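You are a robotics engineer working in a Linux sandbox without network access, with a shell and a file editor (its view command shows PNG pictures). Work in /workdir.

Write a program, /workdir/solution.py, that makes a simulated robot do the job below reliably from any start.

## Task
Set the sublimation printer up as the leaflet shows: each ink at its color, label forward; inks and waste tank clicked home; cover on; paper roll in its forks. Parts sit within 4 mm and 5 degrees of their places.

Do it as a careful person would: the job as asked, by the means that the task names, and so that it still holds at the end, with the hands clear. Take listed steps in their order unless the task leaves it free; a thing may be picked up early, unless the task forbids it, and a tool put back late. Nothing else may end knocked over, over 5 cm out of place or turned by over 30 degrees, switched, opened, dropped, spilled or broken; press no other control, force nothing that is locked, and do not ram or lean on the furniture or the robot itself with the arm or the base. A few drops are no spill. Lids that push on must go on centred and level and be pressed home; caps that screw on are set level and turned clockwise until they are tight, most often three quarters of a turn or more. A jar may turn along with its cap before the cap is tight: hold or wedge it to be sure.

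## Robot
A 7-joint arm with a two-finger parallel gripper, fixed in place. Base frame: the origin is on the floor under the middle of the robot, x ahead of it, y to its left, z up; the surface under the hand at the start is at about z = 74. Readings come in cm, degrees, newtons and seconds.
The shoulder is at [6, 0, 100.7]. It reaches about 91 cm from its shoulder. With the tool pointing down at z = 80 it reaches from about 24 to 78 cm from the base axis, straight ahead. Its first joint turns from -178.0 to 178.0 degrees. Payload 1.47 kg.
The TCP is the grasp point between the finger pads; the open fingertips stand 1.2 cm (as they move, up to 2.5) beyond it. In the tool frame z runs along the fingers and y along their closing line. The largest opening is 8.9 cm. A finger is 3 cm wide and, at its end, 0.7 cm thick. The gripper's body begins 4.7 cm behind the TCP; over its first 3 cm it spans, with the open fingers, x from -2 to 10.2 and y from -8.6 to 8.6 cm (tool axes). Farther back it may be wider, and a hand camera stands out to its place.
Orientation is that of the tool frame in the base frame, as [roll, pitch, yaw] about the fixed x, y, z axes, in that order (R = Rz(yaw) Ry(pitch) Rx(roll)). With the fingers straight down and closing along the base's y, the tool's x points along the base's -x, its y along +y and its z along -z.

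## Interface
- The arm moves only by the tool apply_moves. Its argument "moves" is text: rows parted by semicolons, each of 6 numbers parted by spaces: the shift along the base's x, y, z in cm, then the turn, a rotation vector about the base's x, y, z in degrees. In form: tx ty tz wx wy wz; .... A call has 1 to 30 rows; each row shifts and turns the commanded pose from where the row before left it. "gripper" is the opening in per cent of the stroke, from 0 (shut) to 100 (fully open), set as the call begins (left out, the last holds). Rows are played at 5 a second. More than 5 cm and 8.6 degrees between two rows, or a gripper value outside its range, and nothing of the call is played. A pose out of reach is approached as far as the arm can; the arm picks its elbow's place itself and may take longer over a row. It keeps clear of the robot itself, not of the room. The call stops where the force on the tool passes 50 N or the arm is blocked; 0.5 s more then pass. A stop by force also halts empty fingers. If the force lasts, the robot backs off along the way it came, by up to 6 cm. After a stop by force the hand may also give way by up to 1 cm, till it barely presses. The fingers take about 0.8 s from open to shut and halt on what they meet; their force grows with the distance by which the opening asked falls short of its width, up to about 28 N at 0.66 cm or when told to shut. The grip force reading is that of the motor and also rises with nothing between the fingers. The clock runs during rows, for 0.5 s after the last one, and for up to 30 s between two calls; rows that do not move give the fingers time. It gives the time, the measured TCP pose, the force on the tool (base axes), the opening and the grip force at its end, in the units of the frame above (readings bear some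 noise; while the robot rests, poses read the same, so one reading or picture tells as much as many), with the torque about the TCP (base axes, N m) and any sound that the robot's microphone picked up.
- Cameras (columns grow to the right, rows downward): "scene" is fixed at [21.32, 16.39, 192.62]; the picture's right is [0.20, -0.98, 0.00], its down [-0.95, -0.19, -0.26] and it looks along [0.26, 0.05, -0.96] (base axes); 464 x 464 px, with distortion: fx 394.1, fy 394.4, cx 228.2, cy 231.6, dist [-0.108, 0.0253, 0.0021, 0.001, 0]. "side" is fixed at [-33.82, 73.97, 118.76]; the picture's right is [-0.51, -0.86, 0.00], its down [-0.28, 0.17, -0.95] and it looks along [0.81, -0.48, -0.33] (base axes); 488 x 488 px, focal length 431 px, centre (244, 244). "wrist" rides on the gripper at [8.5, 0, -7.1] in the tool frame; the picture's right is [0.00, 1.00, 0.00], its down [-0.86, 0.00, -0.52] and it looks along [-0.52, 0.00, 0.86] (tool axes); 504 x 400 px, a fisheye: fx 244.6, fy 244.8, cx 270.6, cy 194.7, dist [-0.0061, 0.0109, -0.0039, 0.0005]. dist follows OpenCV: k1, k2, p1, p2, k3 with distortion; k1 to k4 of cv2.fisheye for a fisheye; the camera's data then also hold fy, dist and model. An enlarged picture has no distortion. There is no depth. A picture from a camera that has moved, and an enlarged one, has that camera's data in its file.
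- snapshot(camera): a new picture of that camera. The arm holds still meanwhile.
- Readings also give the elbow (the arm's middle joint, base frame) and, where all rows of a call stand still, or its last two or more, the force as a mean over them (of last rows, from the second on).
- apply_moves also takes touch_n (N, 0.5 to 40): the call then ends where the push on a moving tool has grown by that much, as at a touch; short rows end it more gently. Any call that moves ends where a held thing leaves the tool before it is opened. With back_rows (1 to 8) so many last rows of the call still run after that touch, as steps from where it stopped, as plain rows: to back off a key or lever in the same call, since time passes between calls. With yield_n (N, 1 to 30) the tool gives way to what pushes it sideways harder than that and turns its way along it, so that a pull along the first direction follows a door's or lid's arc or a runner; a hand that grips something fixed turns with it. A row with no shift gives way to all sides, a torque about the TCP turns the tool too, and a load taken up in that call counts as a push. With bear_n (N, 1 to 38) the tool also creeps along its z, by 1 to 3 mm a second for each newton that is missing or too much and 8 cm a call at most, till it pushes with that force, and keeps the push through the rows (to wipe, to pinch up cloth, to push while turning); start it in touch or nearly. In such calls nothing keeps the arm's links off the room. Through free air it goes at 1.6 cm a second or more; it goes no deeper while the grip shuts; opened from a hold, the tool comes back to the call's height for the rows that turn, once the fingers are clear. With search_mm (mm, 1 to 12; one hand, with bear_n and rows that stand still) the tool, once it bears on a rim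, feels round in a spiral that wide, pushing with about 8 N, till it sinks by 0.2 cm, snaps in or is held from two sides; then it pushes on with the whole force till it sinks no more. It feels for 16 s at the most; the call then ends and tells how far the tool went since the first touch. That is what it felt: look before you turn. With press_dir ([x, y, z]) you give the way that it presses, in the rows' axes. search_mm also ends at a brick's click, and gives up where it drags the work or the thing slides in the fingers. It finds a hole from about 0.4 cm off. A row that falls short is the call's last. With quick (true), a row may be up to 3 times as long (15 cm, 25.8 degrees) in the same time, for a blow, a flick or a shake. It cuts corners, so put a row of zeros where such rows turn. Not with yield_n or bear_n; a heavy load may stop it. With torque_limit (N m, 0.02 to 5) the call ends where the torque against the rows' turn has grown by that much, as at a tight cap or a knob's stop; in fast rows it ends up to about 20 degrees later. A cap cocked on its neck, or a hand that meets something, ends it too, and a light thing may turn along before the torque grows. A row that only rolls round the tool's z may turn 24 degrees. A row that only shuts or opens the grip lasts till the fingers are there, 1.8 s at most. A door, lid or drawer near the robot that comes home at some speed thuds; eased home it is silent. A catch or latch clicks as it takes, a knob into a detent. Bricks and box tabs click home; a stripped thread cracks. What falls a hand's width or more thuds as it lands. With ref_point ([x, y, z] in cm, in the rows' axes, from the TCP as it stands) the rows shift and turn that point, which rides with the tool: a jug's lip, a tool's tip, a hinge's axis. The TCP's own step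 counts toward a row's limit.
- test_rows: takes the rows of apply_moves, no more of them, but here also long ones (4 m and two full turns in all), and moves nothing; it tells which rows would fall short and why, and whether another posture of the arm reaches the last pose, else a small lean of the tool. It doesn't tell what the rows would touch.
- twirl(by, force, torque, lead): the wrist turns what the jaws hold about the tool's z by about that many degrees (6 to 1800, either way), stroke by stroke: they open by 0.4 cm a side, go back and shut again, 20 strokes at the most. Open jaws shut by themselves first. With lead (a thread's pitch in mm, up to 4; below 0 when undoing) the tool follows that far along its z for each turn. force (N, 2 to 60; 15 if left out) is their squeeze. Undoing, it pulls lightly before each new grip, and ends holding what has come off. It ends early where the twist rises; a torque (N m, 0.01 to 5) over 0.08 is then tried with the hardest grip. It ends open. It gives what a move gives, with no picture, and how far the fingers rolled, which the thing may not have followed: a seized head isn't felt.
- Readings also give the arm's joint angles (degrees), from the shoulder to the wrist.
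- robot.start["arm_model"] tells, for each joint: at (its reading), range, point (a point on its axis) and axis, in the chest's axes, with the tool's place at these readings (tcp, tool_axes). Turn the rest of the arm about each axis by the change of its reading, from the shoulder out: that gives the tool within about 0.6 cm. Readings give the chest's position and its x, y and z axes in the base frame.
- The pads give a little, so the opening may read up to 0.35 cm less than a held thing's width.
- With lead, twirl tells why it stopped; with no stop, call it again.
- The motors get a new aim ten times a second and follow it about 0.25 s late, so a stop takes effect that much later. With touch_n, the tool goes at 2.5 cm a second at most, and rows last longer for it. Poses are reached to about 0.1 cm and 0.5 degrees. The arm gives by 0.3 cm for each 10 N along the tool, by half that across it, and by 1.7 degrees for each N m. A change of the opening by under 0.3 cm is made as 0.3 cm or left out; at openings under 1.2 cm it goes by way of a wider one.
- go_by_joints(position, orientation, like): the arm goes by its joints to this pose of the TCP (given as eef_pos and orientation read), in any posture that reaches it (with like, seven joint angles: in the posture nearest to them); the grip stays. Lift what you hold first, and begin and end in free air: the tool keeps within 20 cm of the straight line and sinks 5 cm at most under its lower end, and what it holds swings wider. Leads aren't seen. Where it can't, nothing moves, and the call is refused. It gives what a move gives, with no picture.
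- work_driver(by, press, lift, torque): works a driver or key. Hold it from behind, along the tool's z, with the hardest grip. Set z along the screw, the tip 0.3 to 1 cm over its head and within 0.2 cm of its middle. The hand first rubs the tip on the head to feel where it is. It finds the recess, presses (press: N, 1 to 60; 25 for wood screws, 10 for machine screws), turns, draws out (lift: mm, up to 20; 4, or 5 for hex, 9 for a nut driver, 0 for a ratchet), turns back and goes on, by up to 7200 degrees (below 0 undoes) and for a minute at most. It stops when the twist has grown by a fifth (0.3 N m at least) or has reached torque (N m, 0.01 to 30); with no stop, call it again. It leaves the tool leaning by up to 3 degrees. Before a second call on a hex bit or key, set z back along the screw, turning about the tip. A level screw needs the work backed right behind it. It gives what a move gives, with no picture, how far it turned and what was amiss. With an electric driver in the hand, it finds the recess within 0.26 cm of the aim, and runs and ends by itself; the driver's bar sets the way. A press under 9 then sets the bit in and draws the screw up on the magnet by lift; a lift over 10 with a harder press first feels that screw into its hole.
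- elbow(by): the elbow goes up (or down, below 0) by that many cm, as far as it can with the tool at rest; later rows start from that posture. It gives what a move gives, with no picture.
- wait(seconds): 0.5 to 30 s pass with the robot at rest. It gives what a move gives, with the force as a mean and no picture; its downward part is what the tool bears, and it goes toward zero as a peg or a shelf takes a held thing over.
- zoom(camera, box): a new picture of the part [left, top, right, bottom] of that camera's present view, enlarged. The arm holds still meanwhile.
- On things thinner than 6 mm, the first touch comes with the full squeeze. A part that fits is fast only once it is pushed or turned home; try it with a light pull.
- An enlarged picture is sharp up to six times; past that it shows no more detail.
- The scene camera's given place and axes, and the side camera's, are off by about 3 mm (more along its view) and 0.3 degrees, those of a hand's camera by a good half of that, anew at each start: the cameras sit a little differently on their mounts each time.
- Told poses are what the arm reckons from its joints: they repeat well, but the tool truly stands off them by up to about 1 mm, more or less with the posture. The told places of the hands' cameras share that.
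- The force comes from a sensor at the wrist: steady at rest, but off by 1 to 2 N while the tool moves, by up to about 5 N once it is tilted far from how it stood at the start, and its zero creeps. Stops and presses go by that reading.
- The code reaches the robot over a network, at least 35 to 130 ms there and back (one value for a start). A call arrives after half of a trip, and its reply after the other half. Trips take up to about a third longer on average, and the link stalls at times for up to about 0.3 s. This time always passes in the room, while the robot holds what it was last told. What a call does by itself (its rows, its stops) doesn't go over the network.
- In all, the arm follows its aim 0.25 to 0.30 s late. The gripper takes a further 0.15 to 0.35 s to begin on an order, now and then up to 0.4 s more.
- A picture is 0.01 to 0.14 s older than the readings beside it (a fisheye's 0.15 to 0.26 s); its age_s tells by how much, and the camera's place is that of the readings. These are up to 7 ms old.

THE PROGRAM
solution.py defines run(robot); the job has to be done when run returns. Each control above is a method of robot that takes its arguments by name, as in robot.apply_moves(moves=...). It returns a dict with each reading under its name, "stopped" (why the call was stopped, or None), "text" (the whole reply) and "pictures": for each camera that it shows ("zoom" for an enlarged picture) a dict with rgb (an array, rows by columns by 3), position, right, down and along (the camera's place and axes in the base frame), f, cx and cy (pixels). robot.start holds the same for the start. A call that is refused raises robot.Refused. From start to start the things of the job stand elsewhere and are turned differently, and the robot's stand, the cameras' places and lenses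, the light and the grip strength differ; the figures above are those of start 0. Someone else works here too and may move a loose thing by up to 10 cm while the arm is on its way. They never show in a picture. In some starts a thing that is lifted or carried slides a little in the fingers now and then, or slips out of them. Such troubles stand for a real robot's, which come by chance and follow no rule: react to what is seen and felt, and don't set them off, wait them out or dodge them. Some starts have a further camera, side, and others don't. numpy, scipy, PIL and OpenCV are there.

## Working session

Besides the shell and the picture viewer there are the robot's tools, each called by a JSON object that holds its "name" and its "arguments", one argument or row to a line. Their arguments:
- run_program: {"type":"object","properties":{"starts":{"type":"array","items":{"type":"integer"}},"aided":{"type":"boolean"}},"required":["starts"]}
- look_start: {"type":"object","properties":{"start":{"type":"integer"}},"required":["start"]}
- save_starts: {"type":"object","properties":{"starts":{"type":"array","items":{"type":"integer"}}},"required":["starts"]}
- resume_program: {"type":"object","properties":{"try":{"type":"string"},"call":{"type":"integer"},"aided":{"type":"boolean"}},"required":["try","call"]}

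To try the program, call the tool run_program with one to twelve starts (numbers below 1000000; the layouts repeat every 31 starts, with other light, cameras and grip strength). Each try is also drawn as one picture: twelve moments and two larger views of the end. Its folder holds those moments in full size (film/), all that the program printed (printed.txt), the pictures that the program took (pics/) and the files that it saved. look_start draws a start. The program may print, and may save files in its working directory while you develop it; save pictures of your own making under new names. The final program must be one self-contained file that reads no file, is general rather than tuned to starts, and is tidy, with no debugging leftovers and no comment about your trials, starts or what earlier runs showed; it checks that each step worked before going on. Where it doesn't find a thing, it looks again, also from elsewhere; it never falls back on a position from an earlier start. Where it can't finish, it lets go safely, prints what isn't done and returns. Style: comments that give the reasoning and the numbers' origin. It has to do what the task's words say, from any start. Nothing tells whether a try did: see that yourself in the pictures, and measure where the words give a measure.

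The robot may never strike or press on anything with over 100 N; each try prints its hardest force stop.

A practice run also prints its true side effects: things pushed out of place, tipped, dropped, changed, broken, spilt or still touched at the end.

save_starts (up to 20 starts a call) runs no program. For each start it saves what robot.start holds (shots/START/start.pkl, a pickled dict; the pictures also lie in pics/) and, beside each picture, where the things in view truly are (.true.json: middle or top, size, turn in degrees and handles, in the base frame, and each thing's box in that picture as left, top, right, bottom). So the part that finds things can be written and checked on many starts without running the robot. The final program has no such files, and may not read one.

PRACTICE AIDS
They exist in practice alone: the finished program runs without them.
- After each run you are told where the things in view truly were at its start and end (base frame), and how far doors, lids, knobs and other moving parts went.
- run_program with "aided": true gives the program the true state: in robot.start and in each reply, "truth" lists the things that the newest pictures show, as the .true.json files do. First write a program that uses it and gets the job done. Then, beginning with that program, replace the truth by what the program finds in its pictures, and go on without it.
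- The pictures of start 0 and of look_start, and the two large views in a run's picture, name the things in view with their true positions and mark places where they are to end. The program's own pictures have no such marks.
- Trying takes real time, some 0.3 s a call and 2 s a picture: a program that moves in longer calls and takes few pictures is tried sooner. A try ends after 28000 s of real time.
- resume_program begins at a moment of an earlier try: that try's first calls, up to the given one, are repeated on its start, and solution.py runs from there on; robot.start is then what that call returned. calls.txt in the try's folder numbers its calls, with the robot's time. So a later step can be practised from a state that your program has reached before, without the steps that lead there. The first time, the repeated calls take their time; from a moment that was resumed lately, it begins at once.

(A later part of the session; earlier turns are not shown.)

```bash
cd /workdir && cat src/70_plans.py src/50_things.py
```

```text
# ----------------------------------------------------------------------------
# Choosing how to take a thing and how to set it down.
# ----------------------------------------------------------------------------

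SPARE_OPENING = 1.6  # on the way down the fingers stand this much wider than what they take
RELEASE_OPENING = 0.8
STEEPEST = 68.0  # leaning more, the wrist would scrape the bench
STAGES = ((3.5, -4.5), (0, 6))  # the printer's top is free between bay and well, and between the forks


def lean(tools):
    """By how many degrees the tool leans from pointing straight down."""
    return np.degrees(np.arccos(np.clip(-tools[..., 2, 2], -1, 1)))


@functools.cache
def all_grasps(kind, step=15, least_area=2.2):
    """Every way to hold a thing with so many cm2 of each pad, in steps of so many degrees.

    Gives the tool's poses in the thing's frame, the widths, costs, and family numbers, which are
    shared by grasps that differ only in where the pads sit.
    """
    found, family = [], 0
    for box, axis, base_cost in kind.grips:
        width = 2 * box.half[axis]
        u, v = np.delete(np.eye(3), axis, axis=0)
        pad = grid(np.linspace(-1.3, 1.3, 7), [0], fingertip(width) - np.linspace(0.15, 2.85, 10))  # 9 cm2
        offsets = np.array([shift(offset) for offset in grid(np.arange(-3.5, 3.6, 0.5), [0], np.arange(-5, 2.1, 0.25))])
        others = [other for other in kind.boxes if other.distance(box.frame[:3, 3]) > 0]
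        centres, radii = hand_balls(width)
        palm = centres[:, 2] < -4
        for sign, angle in itertools.product((1, -1), np.radians(np.arange(0, 360, step))):
            tools = box.frame @ pose(axes_from(np.cos(angle) * u + np.sin(angle) * v, sign * np.eye(3)[axis])) @ offsets
            points = apply(tools, pad)
            touching = box.distance(points) <= 0
            area = 9 * touching.mean(axis=1)
            contact = (points * touching[..., None]).sum(axis=1) / np.maximum(touching.sum(axis=1), 1)[:, None]
            # Much pad on the thing, near its centre of mass, keeps it from turning in the fingers.
            cost = base_cost + 2.5 / np.maximum(area, 0.1) + 0.12 * length(contact - kind.middle)
            good = area >= least_area
            if kind is ROLL:  # the pads must reach well past its widest line, but not down to its cradle
                good &= np.abs(points[..., 2].min(axis=1) + 1.35) < 0.65
                others = []
            good[good] = hand_gaps(tools[good], [width], others, 0.3) >= 0.3
            good[good] = gaps(apply(tools[good], centres[palm]), radii[palm], kind.boxes) >= 0.8
            family += 1
            found += [(tool, width, c, family) for tool, c in zip(tools[good], cost[good])]
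    return tuple(map(np.array, zip(*found)))


class Planner:
    """Finds grasps and postures. A goal is a pose for the thing, with the heights above it at which
    it may be let go, the height at which it starts to meet something, and a cost."""

    def __init__(self, driver):
        self.driver = driver

    def transfer(self, part, printer, obstacles):
        """Plans to take a part home, or else to the printer's top, turned so that the next grasp can."""
        kind, homes = part.kind, home_goals(part, printer)
        homing = self.usable(kind, homes, obstacles)
        plans = self.pickings(kind, self.beginnings(kind, homing, part.pose, obstacles), homes, obstacles)
        if plans and (kind is ROLL or plans[0].cost < 4.4):  # two grasps cost that much at least
            return plans
        first = self.beginnings(kind, all_grasps(kind), part.pose, obstacles)
        if not len(first[0]):
            # In a tight corner or at the end of the arm's reach, try finer steps, less pad on the thing
            # and next to no margin; the hand goes down by touch anyway.
            slim = [box.at(np.eye(4), -0.2) for box in obstacles] + [BENCH.at(printer)]
            first = self.beginnings(kind, all_grasps(kind, 5, 1.0), part.pose, slim)
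            plans = self.pickings(kind, first, homes, obstacles)
        for rest in kind.rests if len(first[0]) and kind is not ROLL else ():
            stages = []
            for (x, y), yaw in itertools.product(STAGES, range(0, kind.period(rest), 30)):
                where = printer @ shift(x, y, DECK) @ turn(Z, yaw) @ shift(-apply(rest, kind.middle) * [1, 1, 0]) @ rest
                if gaps(apply(shift(0, 0, 0.7) @ where, kind.surface)[None], 0.0, obstacles)[0] > 0.65:
                    onward = self.pickings(kind, self.beginnings(kind, homing, where, obstacles), homes, obstacles)
                    stages.append(make_goal(where, cost=0.5 + onward[0].cost if onward else 9.0))
            plans += self.pickings(kind, first, sorted(stages, key=lambda goal: goal.cost)[:10], obstacles)
            if any(plan.goal.cost < 9.0 for plan in plans):
                break
        return sorted(plans, key=lambda plan: plan.cost)

    def unseen(self, kind, grasp, width):
        """0 if the hand's camera sees two of the held thing's landmarks, up to 1 if it sees none."""
        camera = grasp @ self.driver.mount
        points, normals = np.split(kind.landmarks, 2, axis=1)
        local = apply(inverse(camera), points)
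        seen = np.abs(local[:, :2]).max(axis=1) < 0.97 * local[:, 2]  # the picture ends 45 degrees out
        seen &= (normals * unit(camera[:3, 3] - points)).sum(axis=1) > 0.3
        for body in kind.shape.solids + [box.at(grasp) for box in hand_boxes(width)]:
            seen &= ~body.hides(camera[:3, 3], points)
        return max(0.0, 1 - seen.sum() / 2)

    def stations(self, tools, widths, loads, obstacles, least_rises):
        """For each tool pose, the postures straight above it from which it can be reached, as lists
        of (posture, strain at the pose itself). They are high enough to travel from."""
        arm = self.driver.arm
        found = [[] for _ in tools]
        index, q = arm.postures(tools)
        if not len(q):
            return found
        raised = tools.copy()
        for k in np.unique(index):
            options = np.array([shift(0, 0, least_rises[k] + extra) @ tools[k] for extra in (0, 2, 4, 7, 10)])
            room = np.minimum(hand_gaps(options, [widths[k]], obstacles, 2.3),
                              gaps(apply(options, loads[k]), 0.0, obstacles))
            raised[k] = options[np.argmax(np.minimum(room, 2.3))]
        above, good = arm.reach(raised[index], q, 12, False)
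        # Joints 1 and 3 may turn far while the elbow hardly moves, where the upper arm stands upright.
        good &= np.abs(above - q)[:, 3:].max(axis=1) < 40
        good &= length(arm.forward(above)[1][:, 3] - arm.forward(q)[1][:, 3]) < 20
        for posture in (q, above):
            good[good] = self.driver.clearance(posture[good], obstacles, 5.0, None, with_hand=False) > 1.0
        for k, posture, strain in zip(index[good], above[good], arm.strain(q[good])):
            found[k].append((posture, strain))
        return found

    def endings(self, grasps, goals, obstacles):
        """The ways to bring a thing held by one of the grasps to one of the goals, a few for each family."""
        tools, widths, costs, families = grasps
        ways = []
        for goal in goals:
            left = np.flatnonzero(lean(goal.pose @ tools) < STEEPEST)
            for number, drop in enumerate(goal.drops):
                ends = shift(0, 0, drop) @ goal.pose @ tools[left]
                room = np.zeros(len(left))
                for width in np.unique(widths[left]):
                    same = widths[left] == width
                    room[same] = hand_gaps(ends[same], [width, width + RELEASE_OPENING], obstacles, goal.margin)
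                cost = costs[left] + goal.cost + 0.4 * number + (lean(ends) / 60) ** 2 + 0.08 / np.clip(room, 0.1, 1)
                cost[room < goal.margin] = np.inf
                for family in np.unique(families[left][np.isfinite(cost)]):
                    k = np.where(families[left] == family, cost, np.inf).argmin()
                    ways.append(SimpleNamespace(index=left[k], grasp=tools[left[k]], width=widths[left[k]], goal=goal,
                                                drop=drop, end=ends[k], cost=cost[k]))
        return sorted(ways, key=lambda way: way.cost)

    def finish(self, kind, ways, obstacles):
        """Those of the ways that the arm can end, each with its postures above the goal."""
        loads = [apply(inverse(way.grasp), kind.surface) for way in ways]
        rises = [way.goal.entry - way.drop + 2.5 for way in ways]
        ends = np.array([way.end for way in ways]).reshape(-1, 4, 4)
        for way, postures in zip(ways, self.stations(ends, [way.width for way in ways], loads, obstacles, rises)):
            way.postures = postures
        return [way for way in ways if way.postures]

    def placings(self, kind, grasp, width, goals, obstacles):
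        """Plans to set down what is held, the best first."""
        held = (grasp[None], np.array([width]), np.zeros(1), np.zeros(1))
        plans = [amended(way, above=q, cost=way.cost + strain + self.driver.effort(q))
                 for way in self.finish(kind, self.endings(held, goals, obstacles), obstacles)
                 for q, strain in way.postures]
        return sorted(plans, key=lambda plan: plan.cost)

    def usable(self, kind, goals, obstacles):
        """The grasps with which the hand has room at one of the goals."""
        tools, widths, *_ = grasps = all_grasps(kind)
        good = np.zeros(len(tools), bool)
        for goal, width in itertools.product(goals, np.unique(widths)):
            ends = shift(0, 0, max(goal.drops)) @ goal.pose @ tools
            left = ~good & (widths == width) & (lean(ends) < STEEPEST)
            good[left] = hand_gaps(ends[left], [width, width + RELEASE_OPENING], obstacles, goal.margin) >= goal.margin
        return tuple(values[good] for values in grasps)

    def beginnings(self, kind, grasps, where, obstacles):
        """The grasps with which the arm can take a thing from where it is, and the tool's poses for them."""
        tools, widths, costs, families = grasps
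        rows = [(tools[:0], widths[:0], costs[:0], families[:0], tools[:0])]
        for (number, spin), width in itertools.product(enumerate(kind.spins), np.unique(widths)):
            starts = where @ spin @ tools
            left = np.flatnonzero((widths == width) & (lean(starts) < STEEPEST))
            # 0.25 cm over the bench covers the errors of sight and arm; sideways more is worth having.
            room = hand_gaps(starts[left], [width, width + SPARE_OPENING], obstacles, 0.25)
            left, room = left[room >= 0.25], room[room >= 0.25]
            cost = costs[left] + (lean(starts[left]) / 60) ** 2 + 0.04 / np.minimum(room, 1)
            rows.append((tools[left], widths[left], cost, families[left] + 1000 * number, starts[left]))
        *_, costs, families, starts = columns = [np.concatenate(column) for column in zip(*rows)]
        order = np.argsort(costs)
        leaders = order[np.unique(families[order], return_index=True)[1]]  # one try of the arm for each family
        index, q = self.driver.arm.postures(starts[leaders])
        index = index[self.driver.clearance(q, obstacles, 5.0, None, with_hand=False) > 1.0]
        order = order[np.isin(families[order], families[leaders[index]])]
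        return [column[order] for column in columns]

    def pickings(self, kind, beginnings, goals, obstacles):
        """Plans that lead from one of the beginnings to one of the goals, the best first."""
        families = beginnings[3]
        if not len(families) or not goals:
            return []
        # The best few of each family are enough to go on with.
        few = max(3, 60 // len(goals))
        keep = np.concatenate([np.flatnonzero(families == family)[:few] for family in np.unique(families)])
        tools, widths, costs, families, starts = (column[keep] for column in beginnings)
        ways = self.finish(kind, self.endings((tools, widths, costs, families), goals, obstacles)[:150], obstacles)
        used = sorted({way.index for way in ways})
        loads = [apply(inverse(tools[k]), kind.surface) for k in used]
        hovers = self.stations(starts[used], widths[used] + SPARE_OPENING, loads, obstacles, [7.0] * len(used))
        hovers = dict(zip(used, hovers))
        unseen = {k: self.unseen(kind, tools[k], widths[k]) for k in used}
        plans = []
        for way in ways:
            for (hover, first), (above, last) in itertools.product(hovers[way.index], way.postures):
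                effort = first + last + self.driver.effort(hover) + self.driver.effort(above, hover)
                plans.append(amended(way, start=starts[way.index], hover=hover, above=above,
                                     cost=way.cost + 2 * unseen[way.index] + effort))
        return sorted(plans, key=lambda plan: plan.cost)


def amended(record, **fields):
    return SimpleNamespace(**{**vars(record), **fields})


def make_goal(where, entry=0.0, drops=(0.0,), margin=0.2, cost=0.0):
    return SimpleNamespace(pose=where, entry=entry, drops=drops, margin=margin, cost=cost)


def home_goals(part, printer):
    """The part's home in each of the turns that look the same; an ink has only one, for its label."""
    flips = (0,) if part.kind is INK else (0, 180)
    return [make_goal(printer @ part.home @ turn(Z, flip) @ spin, part.entry, part.drops, 0.45)
            for flip in flips for spin in part.kind.spins]
# ----------------------------------------------------------------------------
# The printer and its parts. Sizes were measured from pictures of them.
# The printer's frame: origin on the bench under its middle, x to its right, y to its back.
# ----------------------------------------------------------------------------

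BENCH_HEIGHT = 74.0  # as the task gives it; the printer's fit corrects it
DECK = 10.7  # the printer's top
RIM = 11.45  # the top of the ink bay's frame
ROW_Y = -5.21  # the slots and the tank's well lie on one line
SLOT_XS = -13.84 + 3.015 * np.arange(4)
SLOT_DEPTH = 3.85  # of a seated ink under the frame's top
WELL_X = 12.53
FORK_Y = 7.22
INK_COLOURS = ("black", "cyan", "magenta", "yellow")

PRINTER_BOXES = [Box((-18, 18), (-11.5, 11.5), (0, DECK)), Box((-15.43, -3.2), (-8.2, -2.2), (DECK, RIM)),
                 Box((-13, -12), (4.6, 9.8), (DECK, 15.6)), Box((12, 13), (4.6, 9.8), (DECK, 15.6))]

# What the hand keeps out of around the printer: the bench, the next table, the wall, the shelf,
# the leaflet that leans on it, and the next job's things further along the bench.
BENCH = Box((-45, 130), (-24, 46), (-20, 0))
KEEP_OUT = [BENCH, Box((-130, -46), (-36, 46), (-20, 1)), Box((-130, -58), (-36, 46), (0, 12)),
            Box((-130, 130), (45, 70), (-20, 120)), Box((-25.5, 25.5), (22.3, 46), (0, 10.3)),
            Box((-23.5, 23.5), (0, 20), (0, 29.5), shift(0, 23.3, 10) @ turn(X, -23)),
            Box((50.5, 130), (-20, 12), (0, 11)), Box((59, 130), (14, 46), (0, 32))]


class Kind:
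    """What is known of one kind of thing, in its own frame: z up as fitted, origin under its middle."""

    def __init__(self, shape, boxes, look, rests=(np.eye(4),), yaw_step=12.0, grips=(), landmarks=(), spins=(0,)):
        self.shape, self.boxes, self.look = shape, boxes, look
        self.yaw_step = yaw_step
        self.grips = grips  # (box, index of the axis that the fingers close along, cost)
        self.landmarks = landmarks  # spots that show how it sits in the hand
        self.spins = [turn(X, angle) for angle in spins]  # turns that change nothing of a round thing
        self.surface = np.vstack([box.surface(2.0) for box in boxes])
        self.top = self.surface[:, 2].max()
        self.middle = boxes[0].frame[:3, 3]
        # The ways it can lie on a level surface, the usual one first, and with one side up on something.
        self.rests = [self.grounded(r) for r in rests]
        self.slants = [self.grounded(turn(axis, angle) @ rests[0]) for axis in (X, Y) for angle in (12, -12, 28, -28)]

    def grounded(self, rotation):
        return shift(0, 0, -apply(rotation, self.surface)[:, 2].min()) @ rotation

    def period(self, rest):
        """All parts look the same turned half round their z, so upright half the yaws are enough."""
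        return 180 if abs(rest[2, 2]) > 0.9 and self is not PRINTER else 360


def printer_kind():
    """Known by the lines on its top; the dark ink bay and paper slit on the light top tell it from afar."""
    lines = outline(-18, 18, -11.5, 11.5, DECK) + outline(-11.84, 11.84, 1.81, 2.64, DECK)  # top, paper slit
    lines += outline(-0.88, 8.14, -8.0, -2.99, DECK) + outline(9.96, 15.11, -8.08, -2.36, DECK)  # notice, well
    for x in SLOT_XS:
        lines += outline(x - 1.1, x + 1.1, -10.92, -9.11, DECK)  # the colour labels
    bay = Solid(grid((-15.43, -3.2), (-8.2, -2.2), (DECK, RIM)), clear=True)
    dark = np.vstack([grid(np.linspace(-15.2, -3.4, 5), (-8, -5.2, -2.4), [RIM]),
                      grid(np.linspace(-10, 10, 6), [2.22], [DECK])])
    light = np.vstack([grid((-14, -8, -2, 4, 10, 16), (0.3, 4), [DECK]), grid((-17, -1.8, 3, 17), (-9.5, -4), [DECK])])
    return Kind(Shape([bay], spots(grid((-2, 4, 10, 16), [-0.2], [DECK]), Z), lines), PRINTER_BOXES,
                Look("black", spots(dark), spots(light), (-9.3, ROW_Y, RIM), 5.0), yaw_step=3.0)


def ink_kind():
    """A dark case with a coloured cap. The label is on the narrow side that faces -y."""
    solids = [block(1.1, 2.5, 0, 5.62, chamfer=0.28), block(1.1, 2.5, 5.62, 7.0, rounding=0.2, buried=True)]
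    flanks = np.vstack([spots(grid([1.1 * s], np.linspace(-1.8, 1.8, 6), np.linspace(1, 5, 6)), s * X)
                        for s in (1, -1)])
    box = Box((-1.1, 1.1), (-2.5, 2.5), (0, 7))
    return Kind(Shape(solids, flanks, spacing=0.3), [box], None, [turn(Y, -90), turn(X, 90), np.eye(4)],
                grips=[(box, 1, 0.0), (box, 0, 0.2), (box, 2, 0.6)], landmarks=skin(1.1, 2.5, 0, 1.8)[9:])


def ink_look(colour):
    """An ink is told by its cap, against its case and the air round it."""
    if colour != "black":
        case = skin(1.1, 2.5, 2.5, 5.3)
        around = spots([(0, 3.8, 6.3), (0, -3.8, 6.3), (0, 1.5, 9), (0, -1.5, 9)])
        return Look(colour, skin(1.1, 2.5, 5.62, 7), np.vstack([case[case[:, 5] == 0], around]), (0, 0, 6.3), 1.6)
    # The black cap is glossy and often no darker than the case; so the whole ink is held against a ring round it.
    half, rings = np.array([1.1, 2.5, 3.5]), []
    steps = grid(*[(-1, -0.5, 0, 0.5, 1)] * 3)
    for axis, sign in itertools.product(range(3), (1, -1)):
        ring = steps[(steps[:, axis] == 0) & (np.abs(steps).max(axis=1) == 1)]
        rings.append(spots(ring * (half + 1.3) + 3.5 * Z + 0.5 * sign * half * np.eye(3)[axis], sign * np.eye(3)[axis]))
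    return Look(colour, skin(1.1, 2.5, 0, 7), np.vstack(rings), (0, 0, 3.5), 4.0)


def handled_kind(body, handle, colour, body_grips, **build):
    """A block with a coloured handle along x on top: half widths and the height of each one's top."""
    (x, y, deck), (hx, hy, top) = body, handle
    solids = [block(x, y, 0, deck, **build), block(hx, hy, deck, top, rounding=0.2, buried=True)]
    around = np.vstack([grid((-hx / 2, hx / 2), (-2.2, 2.2), [top - 0.5]),
                        grid((-hx - 1.5, hx + 1.5), [0], [top - 0.5])])
    look = Look(colour, skin(hx, hy, deck, top), spots(around), (0, 0, (deck + top) / 2), 1.5)
    boxes = [Box((-x, x), (-y, y), (0, deck)), Box((-hx, hx), (-hy, hy), (deck, top))]
    grips = [(boxes[1], 1, 0.0), (boxes[1], 0, 1.2)] + [(boxes[0], axis, 0.9) for axis in body_grips]
    blank = spots(grid(np.linspace(-1.4, 1.4, 5), [0], [top]), Z)[:5 * (colour == "black")]
    return Kind(Shape(solids, blank), boxes, look, [np.eye(4), turn(X, 90), turn(Y, 90), turn(X, 180)], grips=grips,
                landmarks=spots(grid((-x, x), (-y, y), [deck]), Z))


def roll_kind():
    """Paper, two flanges and the axle, along x; here the origin is on the axis."""
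    solids = [drum(-10.8, 10.8, 2.5), drum(10.8, 11.2, 2.8), drum(-11.2, -10.8, 2.8)]
    paper = grid(np.linspace(-9, 9, 7), (-1.5, 0, 1.5), [0])
    around = np.vstack([grid((-8, -3, 3, 8), (-4.2, 4.2), [1]), grid((-12.8, 12.8), (-1.8, 1.8), [0])])
    boxes = [Box((-11.2, 11.2), (-2.7, 2.7), (-2.8, 2.8)), Box((-13.8, 13.8), (-0.5, 0.5), (-0.5, 0.5))]
    # It weighs 2 N, so it can be held near an end too, if its middle is too near a wall.
    grips = [(Box(xs, (-2.5, 2.5), (-0.9, 0.9)), 1, cost) for xs, cost in (((-3, 3), 0), ((3, 10), 2), ((-10, -3), 2))]
    return Kind(Shape(solids, spots(paper[paper[:, 1] == 0], Z), spacing=0.7), boxes,
                Look("white", spots(paper), spots(around), (0, 0, 0), 4.5), yaw_step=4.0, grips=grips,
                landmarks=spots(grid((-10.8, 10.8), (-1.0, 1.0), [2.6]), Z), spins=(0, 15, -15, 30, -30, 45, -45))


def cradle_kind():
    """The roll's wooden cradle: a board with chocks at its ends."""
    board = grid(np.linspace(-8, 8, 5), (-2.2, 0, 2.2), [0.8])
    around = np.vstack([grid((-6, 0, 6), (-4.5, 4.5), [1]), grid((-11, 11), (-1.5, 1.5), [1])])
    boxes = [Box((-9, 9), (-3, 3), (0, 0.9))] + [Box(xs, (-3.2, 3.2), (0, 2.3)) for xs in ((5.5, 9), (-9, -5.5))]
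    return Kind(Shape([block(9, 3, 0, 0.8)], np.zeros((0, 6))), boxes,
                Look("wood", spots(board), spots(around), (0, 0, 0), 4.5), yaw_step=5.0)


PRINTER, INK, ROLL, CRADLE = printer_kind(), ink_kind(), roll_kind(), cradle_kind()
COVER = handled_kind((6.5, 3.4, 4.3), (2.2, 0.65, 5.9), "black", (1,), clear=True)
TANK = handled_kind((2.5, 2.8, 4.0), (1.75, 0.7, 5.8), "green", (0, 1), chamfer=0.2)


class Part:
    """One thing on the bench, and where it belongs in the printer's frame."""

    def __init__(self, name, kind, home=None, entry=0.0, drops=(0.0,), clicks=False, look=None):
        self.name, self.kind, self.look = name, kind, look or kind.look
        self.home = home
        self.entry = entry  # how far above home it first meets the printer
        self.drops = drops  # heights above home at which it may be let go, the best first
        self.clicks = clicks
        self.pose = None  # in the base frame, while it is known
        self.last_place = None  # where its middle last was
        self.level = True  # it stands on a level surface of known height
        self.facing_known = False  # an ink's label has been seen, or its back
        self.felt_home = False  # the hand has felt it arrive at its depth, or heard it click
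        self.handled = False  # it has been lifted, so it may have come down anywhere
        self.misses = []  # (place, direction) of close looks that didn't show what they should
        self.seatings = 0  # how often it has been set down at its home
        self.setbacks = 0
        self.done = False

    def put(self, where):
        """Note its pose; a roll's spin about its own axis means nothing."""
        if where is not None and self.kind is ROLL:
            sideways = np.cross(Z, where[:3, 0])
            where = pose(axes_from(np.cross(where[:3, 0], sideways), sideways), where[:3, 3])
        self.pose = where
        if where is not None:
            self.last_place = apply(where, self.kind.middle)

    def find(self, where, level):
        """Note where it has turned up; which way an ink faces must then be read anew."""
        self.put(where)
        self.level, self.facing_known = level, False

    def misses_at(self, where):
        return [way for place, way in self.misses if length(place - apply(where, self.kind.middle)) < 2]

    def boxes(self, grown=0.0):
        return [] if self.pose is None else [box.at(self.pose, grown) for box in self.kind.boxes]


def job_parts():
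    """The parts in the leaflet's order: inks, cover, tank, roll. The inks' homes are read off the labels.

    Inks and tank are let go once their slots guide them, where the fingers still have room to open.
    """
    inks = [Part(f"{colour} ink", INK, None, SLOT_DEPTH, (1.9, 2.3, 2.7), True, ink_look(colour))
            for colour in INK_COLOURS]
    return inks + [Part("cover", COVER, shift(SLOT_XS.mean(), ROW_Y, DECK), 4.0),
                   Part("waste tank", TANK, shift(WELL_X, ROW_Y, DECK - 3.2), 3.2, (0.8, 1.4, 2.0), clicks=True),
                   Part("paper roll", ROLL, shift(0, FORK_Y, DECK + 3.5), 2.4)]
```

```bash
cd /workdir && cat tools/trace.py tools/sabotage.py tools/log.sh tools/show.py /tmp/c.py; cat tools/survey_test.py
```

```text
# ---- development tracing (not part of the final program) ----
import pickle as _pk, time as _tm, os as _os, traceback as _tb
_log = open('log.txt', 'w'); _views = []; _state = {}
np.set_printoptions(precision=2, suppress=True, linewidth=200)
def _say(*a):
    d = _state.get('driver')
    print(f"[{d.reading['time'] if d else 0:.0f}]", *a, file=_log, flush=True)
def _wrap(cls, name, after=None, before=None):
    old = getattr(cls, name)
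    def new(self, *a, **k):
        if before: before(self, *a, **k)
        r = old(self, *a, **k)
        if after: after(self, r, *a, **k)
        return r
    setattr(cls, name, new)
_oldview = View.__init__
def _vinit(self, picture, camera, blinds=()):
    _oldview(self, picture, camera, blinds); self.number = len(_views)
    _views.append(dict(f=picture['f'], cx=picture['cx'], cy=picture['cy'], jpg=cv2.imencode('.png', picture['rgb'])[1], camera=camera, blinds=[(b.half, b.frame) for b in blinds], marks=[]))
View.__init__ = _vinit
def _rel(P):
    pr = _state['job'].scene.printer
    if P is None: return None
    L = P if pr is None else inverse(pr) @ P
    return np.r_[L[:3, 3], Rotation.from_matrix(L[:3, :3]).as_euler('xyz', degrees=True)] if abs(L[2, 0]) < .9 else np.r_[L[:3, 3], L[:3, 2]]
def _kind(k): return {id(INK): 'INK', id(COVER): 'COVER', id(TANK): 'TANK', id(ROLL): 'ROLL', id(CRADLE): 'CRADLE', id(PRINTER): 'PRINTER'}[id(k)]
import warnings; warnings.simplefilter('ignore', UserWarning)
_wrap(Job, '__init__', lambda s, r, robot: _state.update(driver=s.driver, job=s))
def _call_after(s, r, control, **k):
    rd = s.reading
    if rd.get('heard') or rd['stopped'] or length(np.array(rd['wrist_force'])) > 8:
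        _say('   ', control, 'z %.2f' % rd['eef_pos'][2], 'F', np.array(rd['wrist_force']), 'w %.2f' % rd['width'], rd.get('heard') or '', (rd['stopped'] or '')[:40])
    if 'search_mm' in k: _say('    SEARCH', rd.get('the tool went since the first touch'), rd['stopped'])
    if control == 'go_by_joints' and np.abs(np.array(k['like']) - s.joints).max() > 8: _say('    joints off', np.array(k['like']), s.joints)
    if 'fall' in rd['text'] or 'short' in rd['text']: _say('    TEXT', rd['text'][:300])
_oldcall = Driver.call
def _call(s, control, **k):
    try: return _oldcall(s, control, **k)
    finally:
        if control == 'go_by_joints' and s.load is not None: _state.setdefault('carry', []).append(tuple(_rel(s.tool)[:3].round().astype(int).tolist()))
        _call_after(s, None, control, **k)
Driver.call = _call
_oldtravel = Driver.travel
def _travel(s, goal, obstacles):
    try: _oldtravel(s, goal, obstacles)
    except Trouble as t: _say('    travel failed', t, s.joints.round(), goal.round()); raise
    finally:
        if _state.get('carry'): _say('    carried', *_state.pop('carry'))
Driver.travel = _travel
def _match_after(s, r, part, view, batches, spread, earlier=()):
    if r[1] is not None:
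        _views[view.number]['marks'].append((_kind(part.kind), part.name, r[0], r[1]))
        if r[0] > 0.25: _say('  match', part.name, 'v%d' % view.number, 'level' if spread is LEVEL else 'loose', '%.2f' % r[0], _rel(r[1]))
_wrap(Scene, 'match', _match_after)
def _mp(s, r, view, *a):
    if r[1] is not None: _views[view.number]['marks'].append(('PRINTER', 'printer', r[0], r[1]))
    _say('  printer v%d %.2f' % (view.number, r[0]), _rel(r[1]))
_wrap(Scene, 'match_printer', _mp)
_wrap(Scene, 'measure_printer', lambda s, r: _say('printer', difference(np.eye(4), s.printer), 'mount', difference(np.eye(4), s.driver.mount_error), [p.name for p in s.parts[:4]]))
_wrap(Scene, 'survey', lambda s, r: [_say('  survey', p.name, _rel(p.pose)) for p in s.parts + [s.cradle]], lambda s: _say('SURVEY'))
_wrap(Scene, 'confirm', lambda s, r, part, *a: r or _say('  NOT confirmed', part.name))
_wrap(Scene, 'read_label', lambda s, r, part, view: _say('  label', part.facing_known, 'x up' if part.pose[2, 0] > .9 else _rel(part.pose)))
_wrap(Scene, 'offset', lambda s, r, part: length(r[0]) < 5 and _say('  offset', part.name, r[0], '%.1f deg' % r[1]))
_wrap(Planner, 'transfer', lambda s, r, part, *a: _say('PLAN', part.name, len(r), *([] if not r else ['cost %.1f w %.1f lean %.0f/%.0f drop %.1f' % (r[0].cost, r[0].width, lean(r[0].start), lean(r[0].end), r[0].drop), 'home' if r[0].goal.entry else _rel(r[0].goal.pose), r[0].hover.round(), r[0].above.round()])))
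def _lih_before(s, *a): _state['g'] = s.held.grasp
def _lih(s, r, *a):
    _views[-1]['marks'].append((_kind(s.held.part.kind), 'held', 1.0, s.driver.tool @ inverse(s.held.grasp))); _views[-1]['before'] = s.driver.tool @ inverse(_state['g']); _views[-1]['tool'] = s.driver.tool; _views[-1]['width'] = s.held.width
    m = shift(s.held.part.kind.middle)
    _say('  in hand v%d' % (len(_views) - 1), difference(inverse(_state['g']) @ m, inverse(s.held.grasp) @ m), 'w %.2f' % s.driver.opening)
_wrap(Job, 'look_in_hand', _lih, _lih_before)
for _n in ('take', 'set_down', 'press', 'recover', 'advance'):
    _wrap(Job, _n, None, lambda s, *a, _n=_n: _say(_n.upper(), getattr(a[0], 'name', '') if a else ''))
_print = print
def print(*a, **k):
    _print(*a, **k)
    if 'file' not in k: _say('>>>', *a)
_run = run
def run(robot):
    try: _run(robot)
    except Exception: _say(_tb.format_exc()); raise
    finally: _pk.dump(_views, open('views.pkl', 'wb')); _say('cpu %.0f' % _tm.process_time(), 'rss %.0f' % (__import__('resource').getrusage(0).ru_maxrss / 1024))

# ---- fault injection: each part is dropped once during a carry ----
_dropped = set(); _rng = None
_oldtravel2 = Driver.travel
def _travel2(s, goal, obstacles):
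    global _rng
    job = _state['job']
    if _rng is None: _rng = np.random.default_rng(int(abs(s.cameras['scene']['position'][0]) * 1000))
    if job.held is None or job.held.part.name in _dropped or job.held.part.name in SPARED: return _oldtravel2(s, goal, obstacles)
    path = s.route(goal, obstacles)
    if path is None: raise NoWay('no clear path')
    _dropped.add(job.held.part.name)
    n = len(path) - int(_rng.choice([0, 0, 1, 2, 3]))
    for q, tool in list(zip(path, s.arm.forward(path)[0]))[:max(n, 1)]:
        s.call('go_by_joints', position=tool[:3, 3].tolist(), orientation=Rotation.from_matrix(tool[:3, :3]).as_euler('xyz', degrees=True).tolist(), like=q.tolist())
    _say('SABOTAGE', job.held.part.name, 'leg', n, 'of', len(path), _rel(s.tool @ inverse(job.held.grasp))); _state.pop('carry', None)
    s.set_opening(job.held.width + 0.6); s.call('wait', seconds=0.5); s.set_opening(0)
    raise Trouble('dropped on purpose')
Driver.travel = _travel2
SPARED = ('cyan ink', 'magenta ink', 'paper roll')
#!/bin/bash
# log.sh RUN FROM TO : condensed log between robot times
grep -v -E "match|survey |printer v|joints off|NOT confirmed cradle" /workdir/runs/$1/log.txt | awk -F'[][]' -v a=${2:-0} -v b=${3:-99999} '$2>=a && $2<=b' | cut -c1-${4:-175}
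"""show.py run [view numbers...] -> /tmp/a.png"""
exec(open('/workdir/tools/lib.py').read())
def mkbox(h,f): return Box(*[(-a,a) for a in h],f)
def load_view(r):
    return View(dict(f=r['f'],cx=r['cx'],cy=r['cy'],rgb=cv2.imdecode(r['jpg'],1)),r['camera'],[mkbox(*b) for b in r['blinds']])
def views_of(run): return pickle.load(open(glob.glob(f'/workdir/runs/{run}*/views.pkl')[0] if not os.path.exists(f'/workdir/runs/{run}/views.pkl') else f'/workdir/runs/{run}/views.pkl','rb'))
if __name__=='__main__' and len(sys.argv)>1 and 'show' in sys.argv[0]:
    V=views_of(sys.argv[1]); ns=[]
    for a in sys.argv[2:]: ns+=list(range(int(a.split('-')[0]),min(len(V),int(a.split('-')[-1])+1)))
    ns=ns or range(len(V)); ims=[]
    size=504 if len(ns)<=6 else 400 if len(ns)<=16 else 260 if len(ns)<=42 else 200
    for n in ns:
        r=V[n]; v=load_view(r); best={}
        for k,name,sc,P in r['marks']:
            if sc>best.get(name,(0.25,))[0]: best[name]=(sc,k,P)
        im=(255*(cv2.imdecode(r['jpg'],1)/255.)**0.75).astype(np.uint8)
        im=draw(v,[(globals()[k].shape,P,(0,255,0) if sc>.45 else (255,0,0)) for sc,k,P in best.values()],im)
        im=cv2.resize(im,(size,size),interpolation=cv2.INTER_AREA)
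        cv2.putText(im,f"{n} "+' '.join(f"{a[:3]}{b[0]:.2f}" for a,b in best.items()),(2,13),0,.42,(255,255,0),1,cv2.LINE_AA); ims.append(im)
    save('/tmp/a.png',mont(ims,min(len(ims),1850//size)))
exec(open('/workdir/tools/lib.py').read())
np.set_printoptions(precision=2,suppress=True,linewidth=200)
def setup(s,name,c,yaw,P):
    th=truth(s); d=Driver(FakeRobot(s%31)); pl=Planner(d)
    parts=job_parts(); cr=Part('cradle',CRADLE)
    for i in range(4): parts[i].home=shift(SLOT_XS[i],ROW_Y,7.6)
    for p in parts+[cr]: p.pose=true_pose(p.name,th[NAMES[p.name]]) if NAMES[p.name] in th else None
    for p in parts:
        if p.name==name: break
        p.pose=P@p.home
    p.pose=true_pose(name,dict(centre=c,yaw=yaw))
    obs=[b.at(P) for b in PRINTER_BOXES+KEEP_OUT]+[b for o in parts+[cr] if o is not p for b in o.boxes()]
    return d,pl,p,obs
if __name__=='__main__':
  for s,c,yaw,P in ((70,(47.7,59.5,0),-31,shift(58.2,31.3,74)@turn(Z,-45)),(77,(40.2,77.4,0),-78,shift(47.6,34.9,74)@turn(Z,-45))):
    d,pl,p,obs=setup(s,'cover',c,yaw,P); t=time.time()
    print(s,'shoulder',apply(inverse(P),d.arm.shoulder),'dist',length((p.pose[:3,3]-d.arm.shoulder)[:2]))
    plans=pl.transfer(p,P,obs); print(len(plans),time.time()-t)
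    b=pl.beginnings(COVER,all_grasps(COVER),p.pose,obs); print('beginnings',len(b[0]),sorted({(w,int(l),f) for w,l,f in zip(b[1],lean(b[4]).round(),b[3])}))
    u=pl.usable(COVER,home_goals(p,P),obs); print('usable',sorted({(w,int(l)) for w,l in zip(u[1],lean(u[0]).round())}))
    g=all_grasps(COVER,4); st=p.pose@g[0]; ok=lean(st)<68; idx=np.flatnonzero(ok); room=np.zeros(len(idx))
    for w in np.unique(g[1]): m=g[1][idx]==w; room[m]=hand_gaps(st[idx[m]],[w,w+1.6],obs,0.25)
    idx=idx[room>=.25]; i,q=d.arm.postures(st[idx]); r=idx[np.unique(i)]
    print('reachable',len(idx),len(r),sorted({(float(w),int(l)) for w,l in zip(g[1][r],lean(st[r]).round())}))
"""offline survey on saved runs: survey_test.py run..."""
exec(open('/workdir/tools/show.py').read())
import re
np.set_printoptions(precision=2,suppress=True,linewidth=200)
def printer_from_log(run):
    l=[l for l in open(f'/workdir/runs/{run}/log.txt') if '] printer [' in l][0]
    return nudge(np.array(l.split('printer [')[1].split(']')[0].split(),float))
old=Scene.match; log=[]
def m(s,part,view,*a,**k):
    r=old(s,part,view,*a,**k); log.append((part.name,r)); return r
Scene.match=m
for run in sys.argv[1:]:
    s=int(run.split('start')[1]); V=views_of(run); th=truth(s); P=printer_from_log(run)
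    k=[i for i,r in enumerate(V) if r['camera'][2,3]>150 and r['marks'] and r['marks'][0][0]=='PRINTER'][1]
    views=[load_view(r) for r in V[k+1:k+7]]
    sc=Scene(Driver(FakeRobot(s%31))); sc.printer=P; t=time.time(); txt=''
    loose=sorted(sc.parts+[sc.cradle],key=lambda t:(t.look.colour=='black',t.kind is INK))
    for p in loose:
        log.clear(); p.find(*sc.recognise(p,views)[1:])
        if NAMES[p.name] not in th: continue
        T=true_pose(p.name,th[NAMES[p.name]]); mid=lambda Q:apply(Q,p.kind.middle)
        good=[r[0] for n,r in log if r[1] is not None and length(mid(r[1])-mid(T))<2]; bad=[r[0] for n,r in log if r[1] is not None and length(mid(r[1])-mid(T))>=2]
        flip=p.pose is not None and p.kind is INK and p.pose[:3,2]@T[:3,2]<0.9
        txt+=f" {p.name[:3]} {max(good,default=0):.2f}/{max(bad,default=0):.2f}{'F' if flip else ''}"
    ghost=Part('ghost',INK,look=sc.parts[0].look); log.clear(); sc.recognise(ghost,views,True)
    top=sorted(log,key=lambda e:-e[1][0])[:2]
    print(s,txt,'| ghost',[(round(r[0],2),apply(inverse(P)@r[1],INK.middle).round().tolist()) for n,r in top],f'{time.time()-t:.0f}s',flush=True)
```

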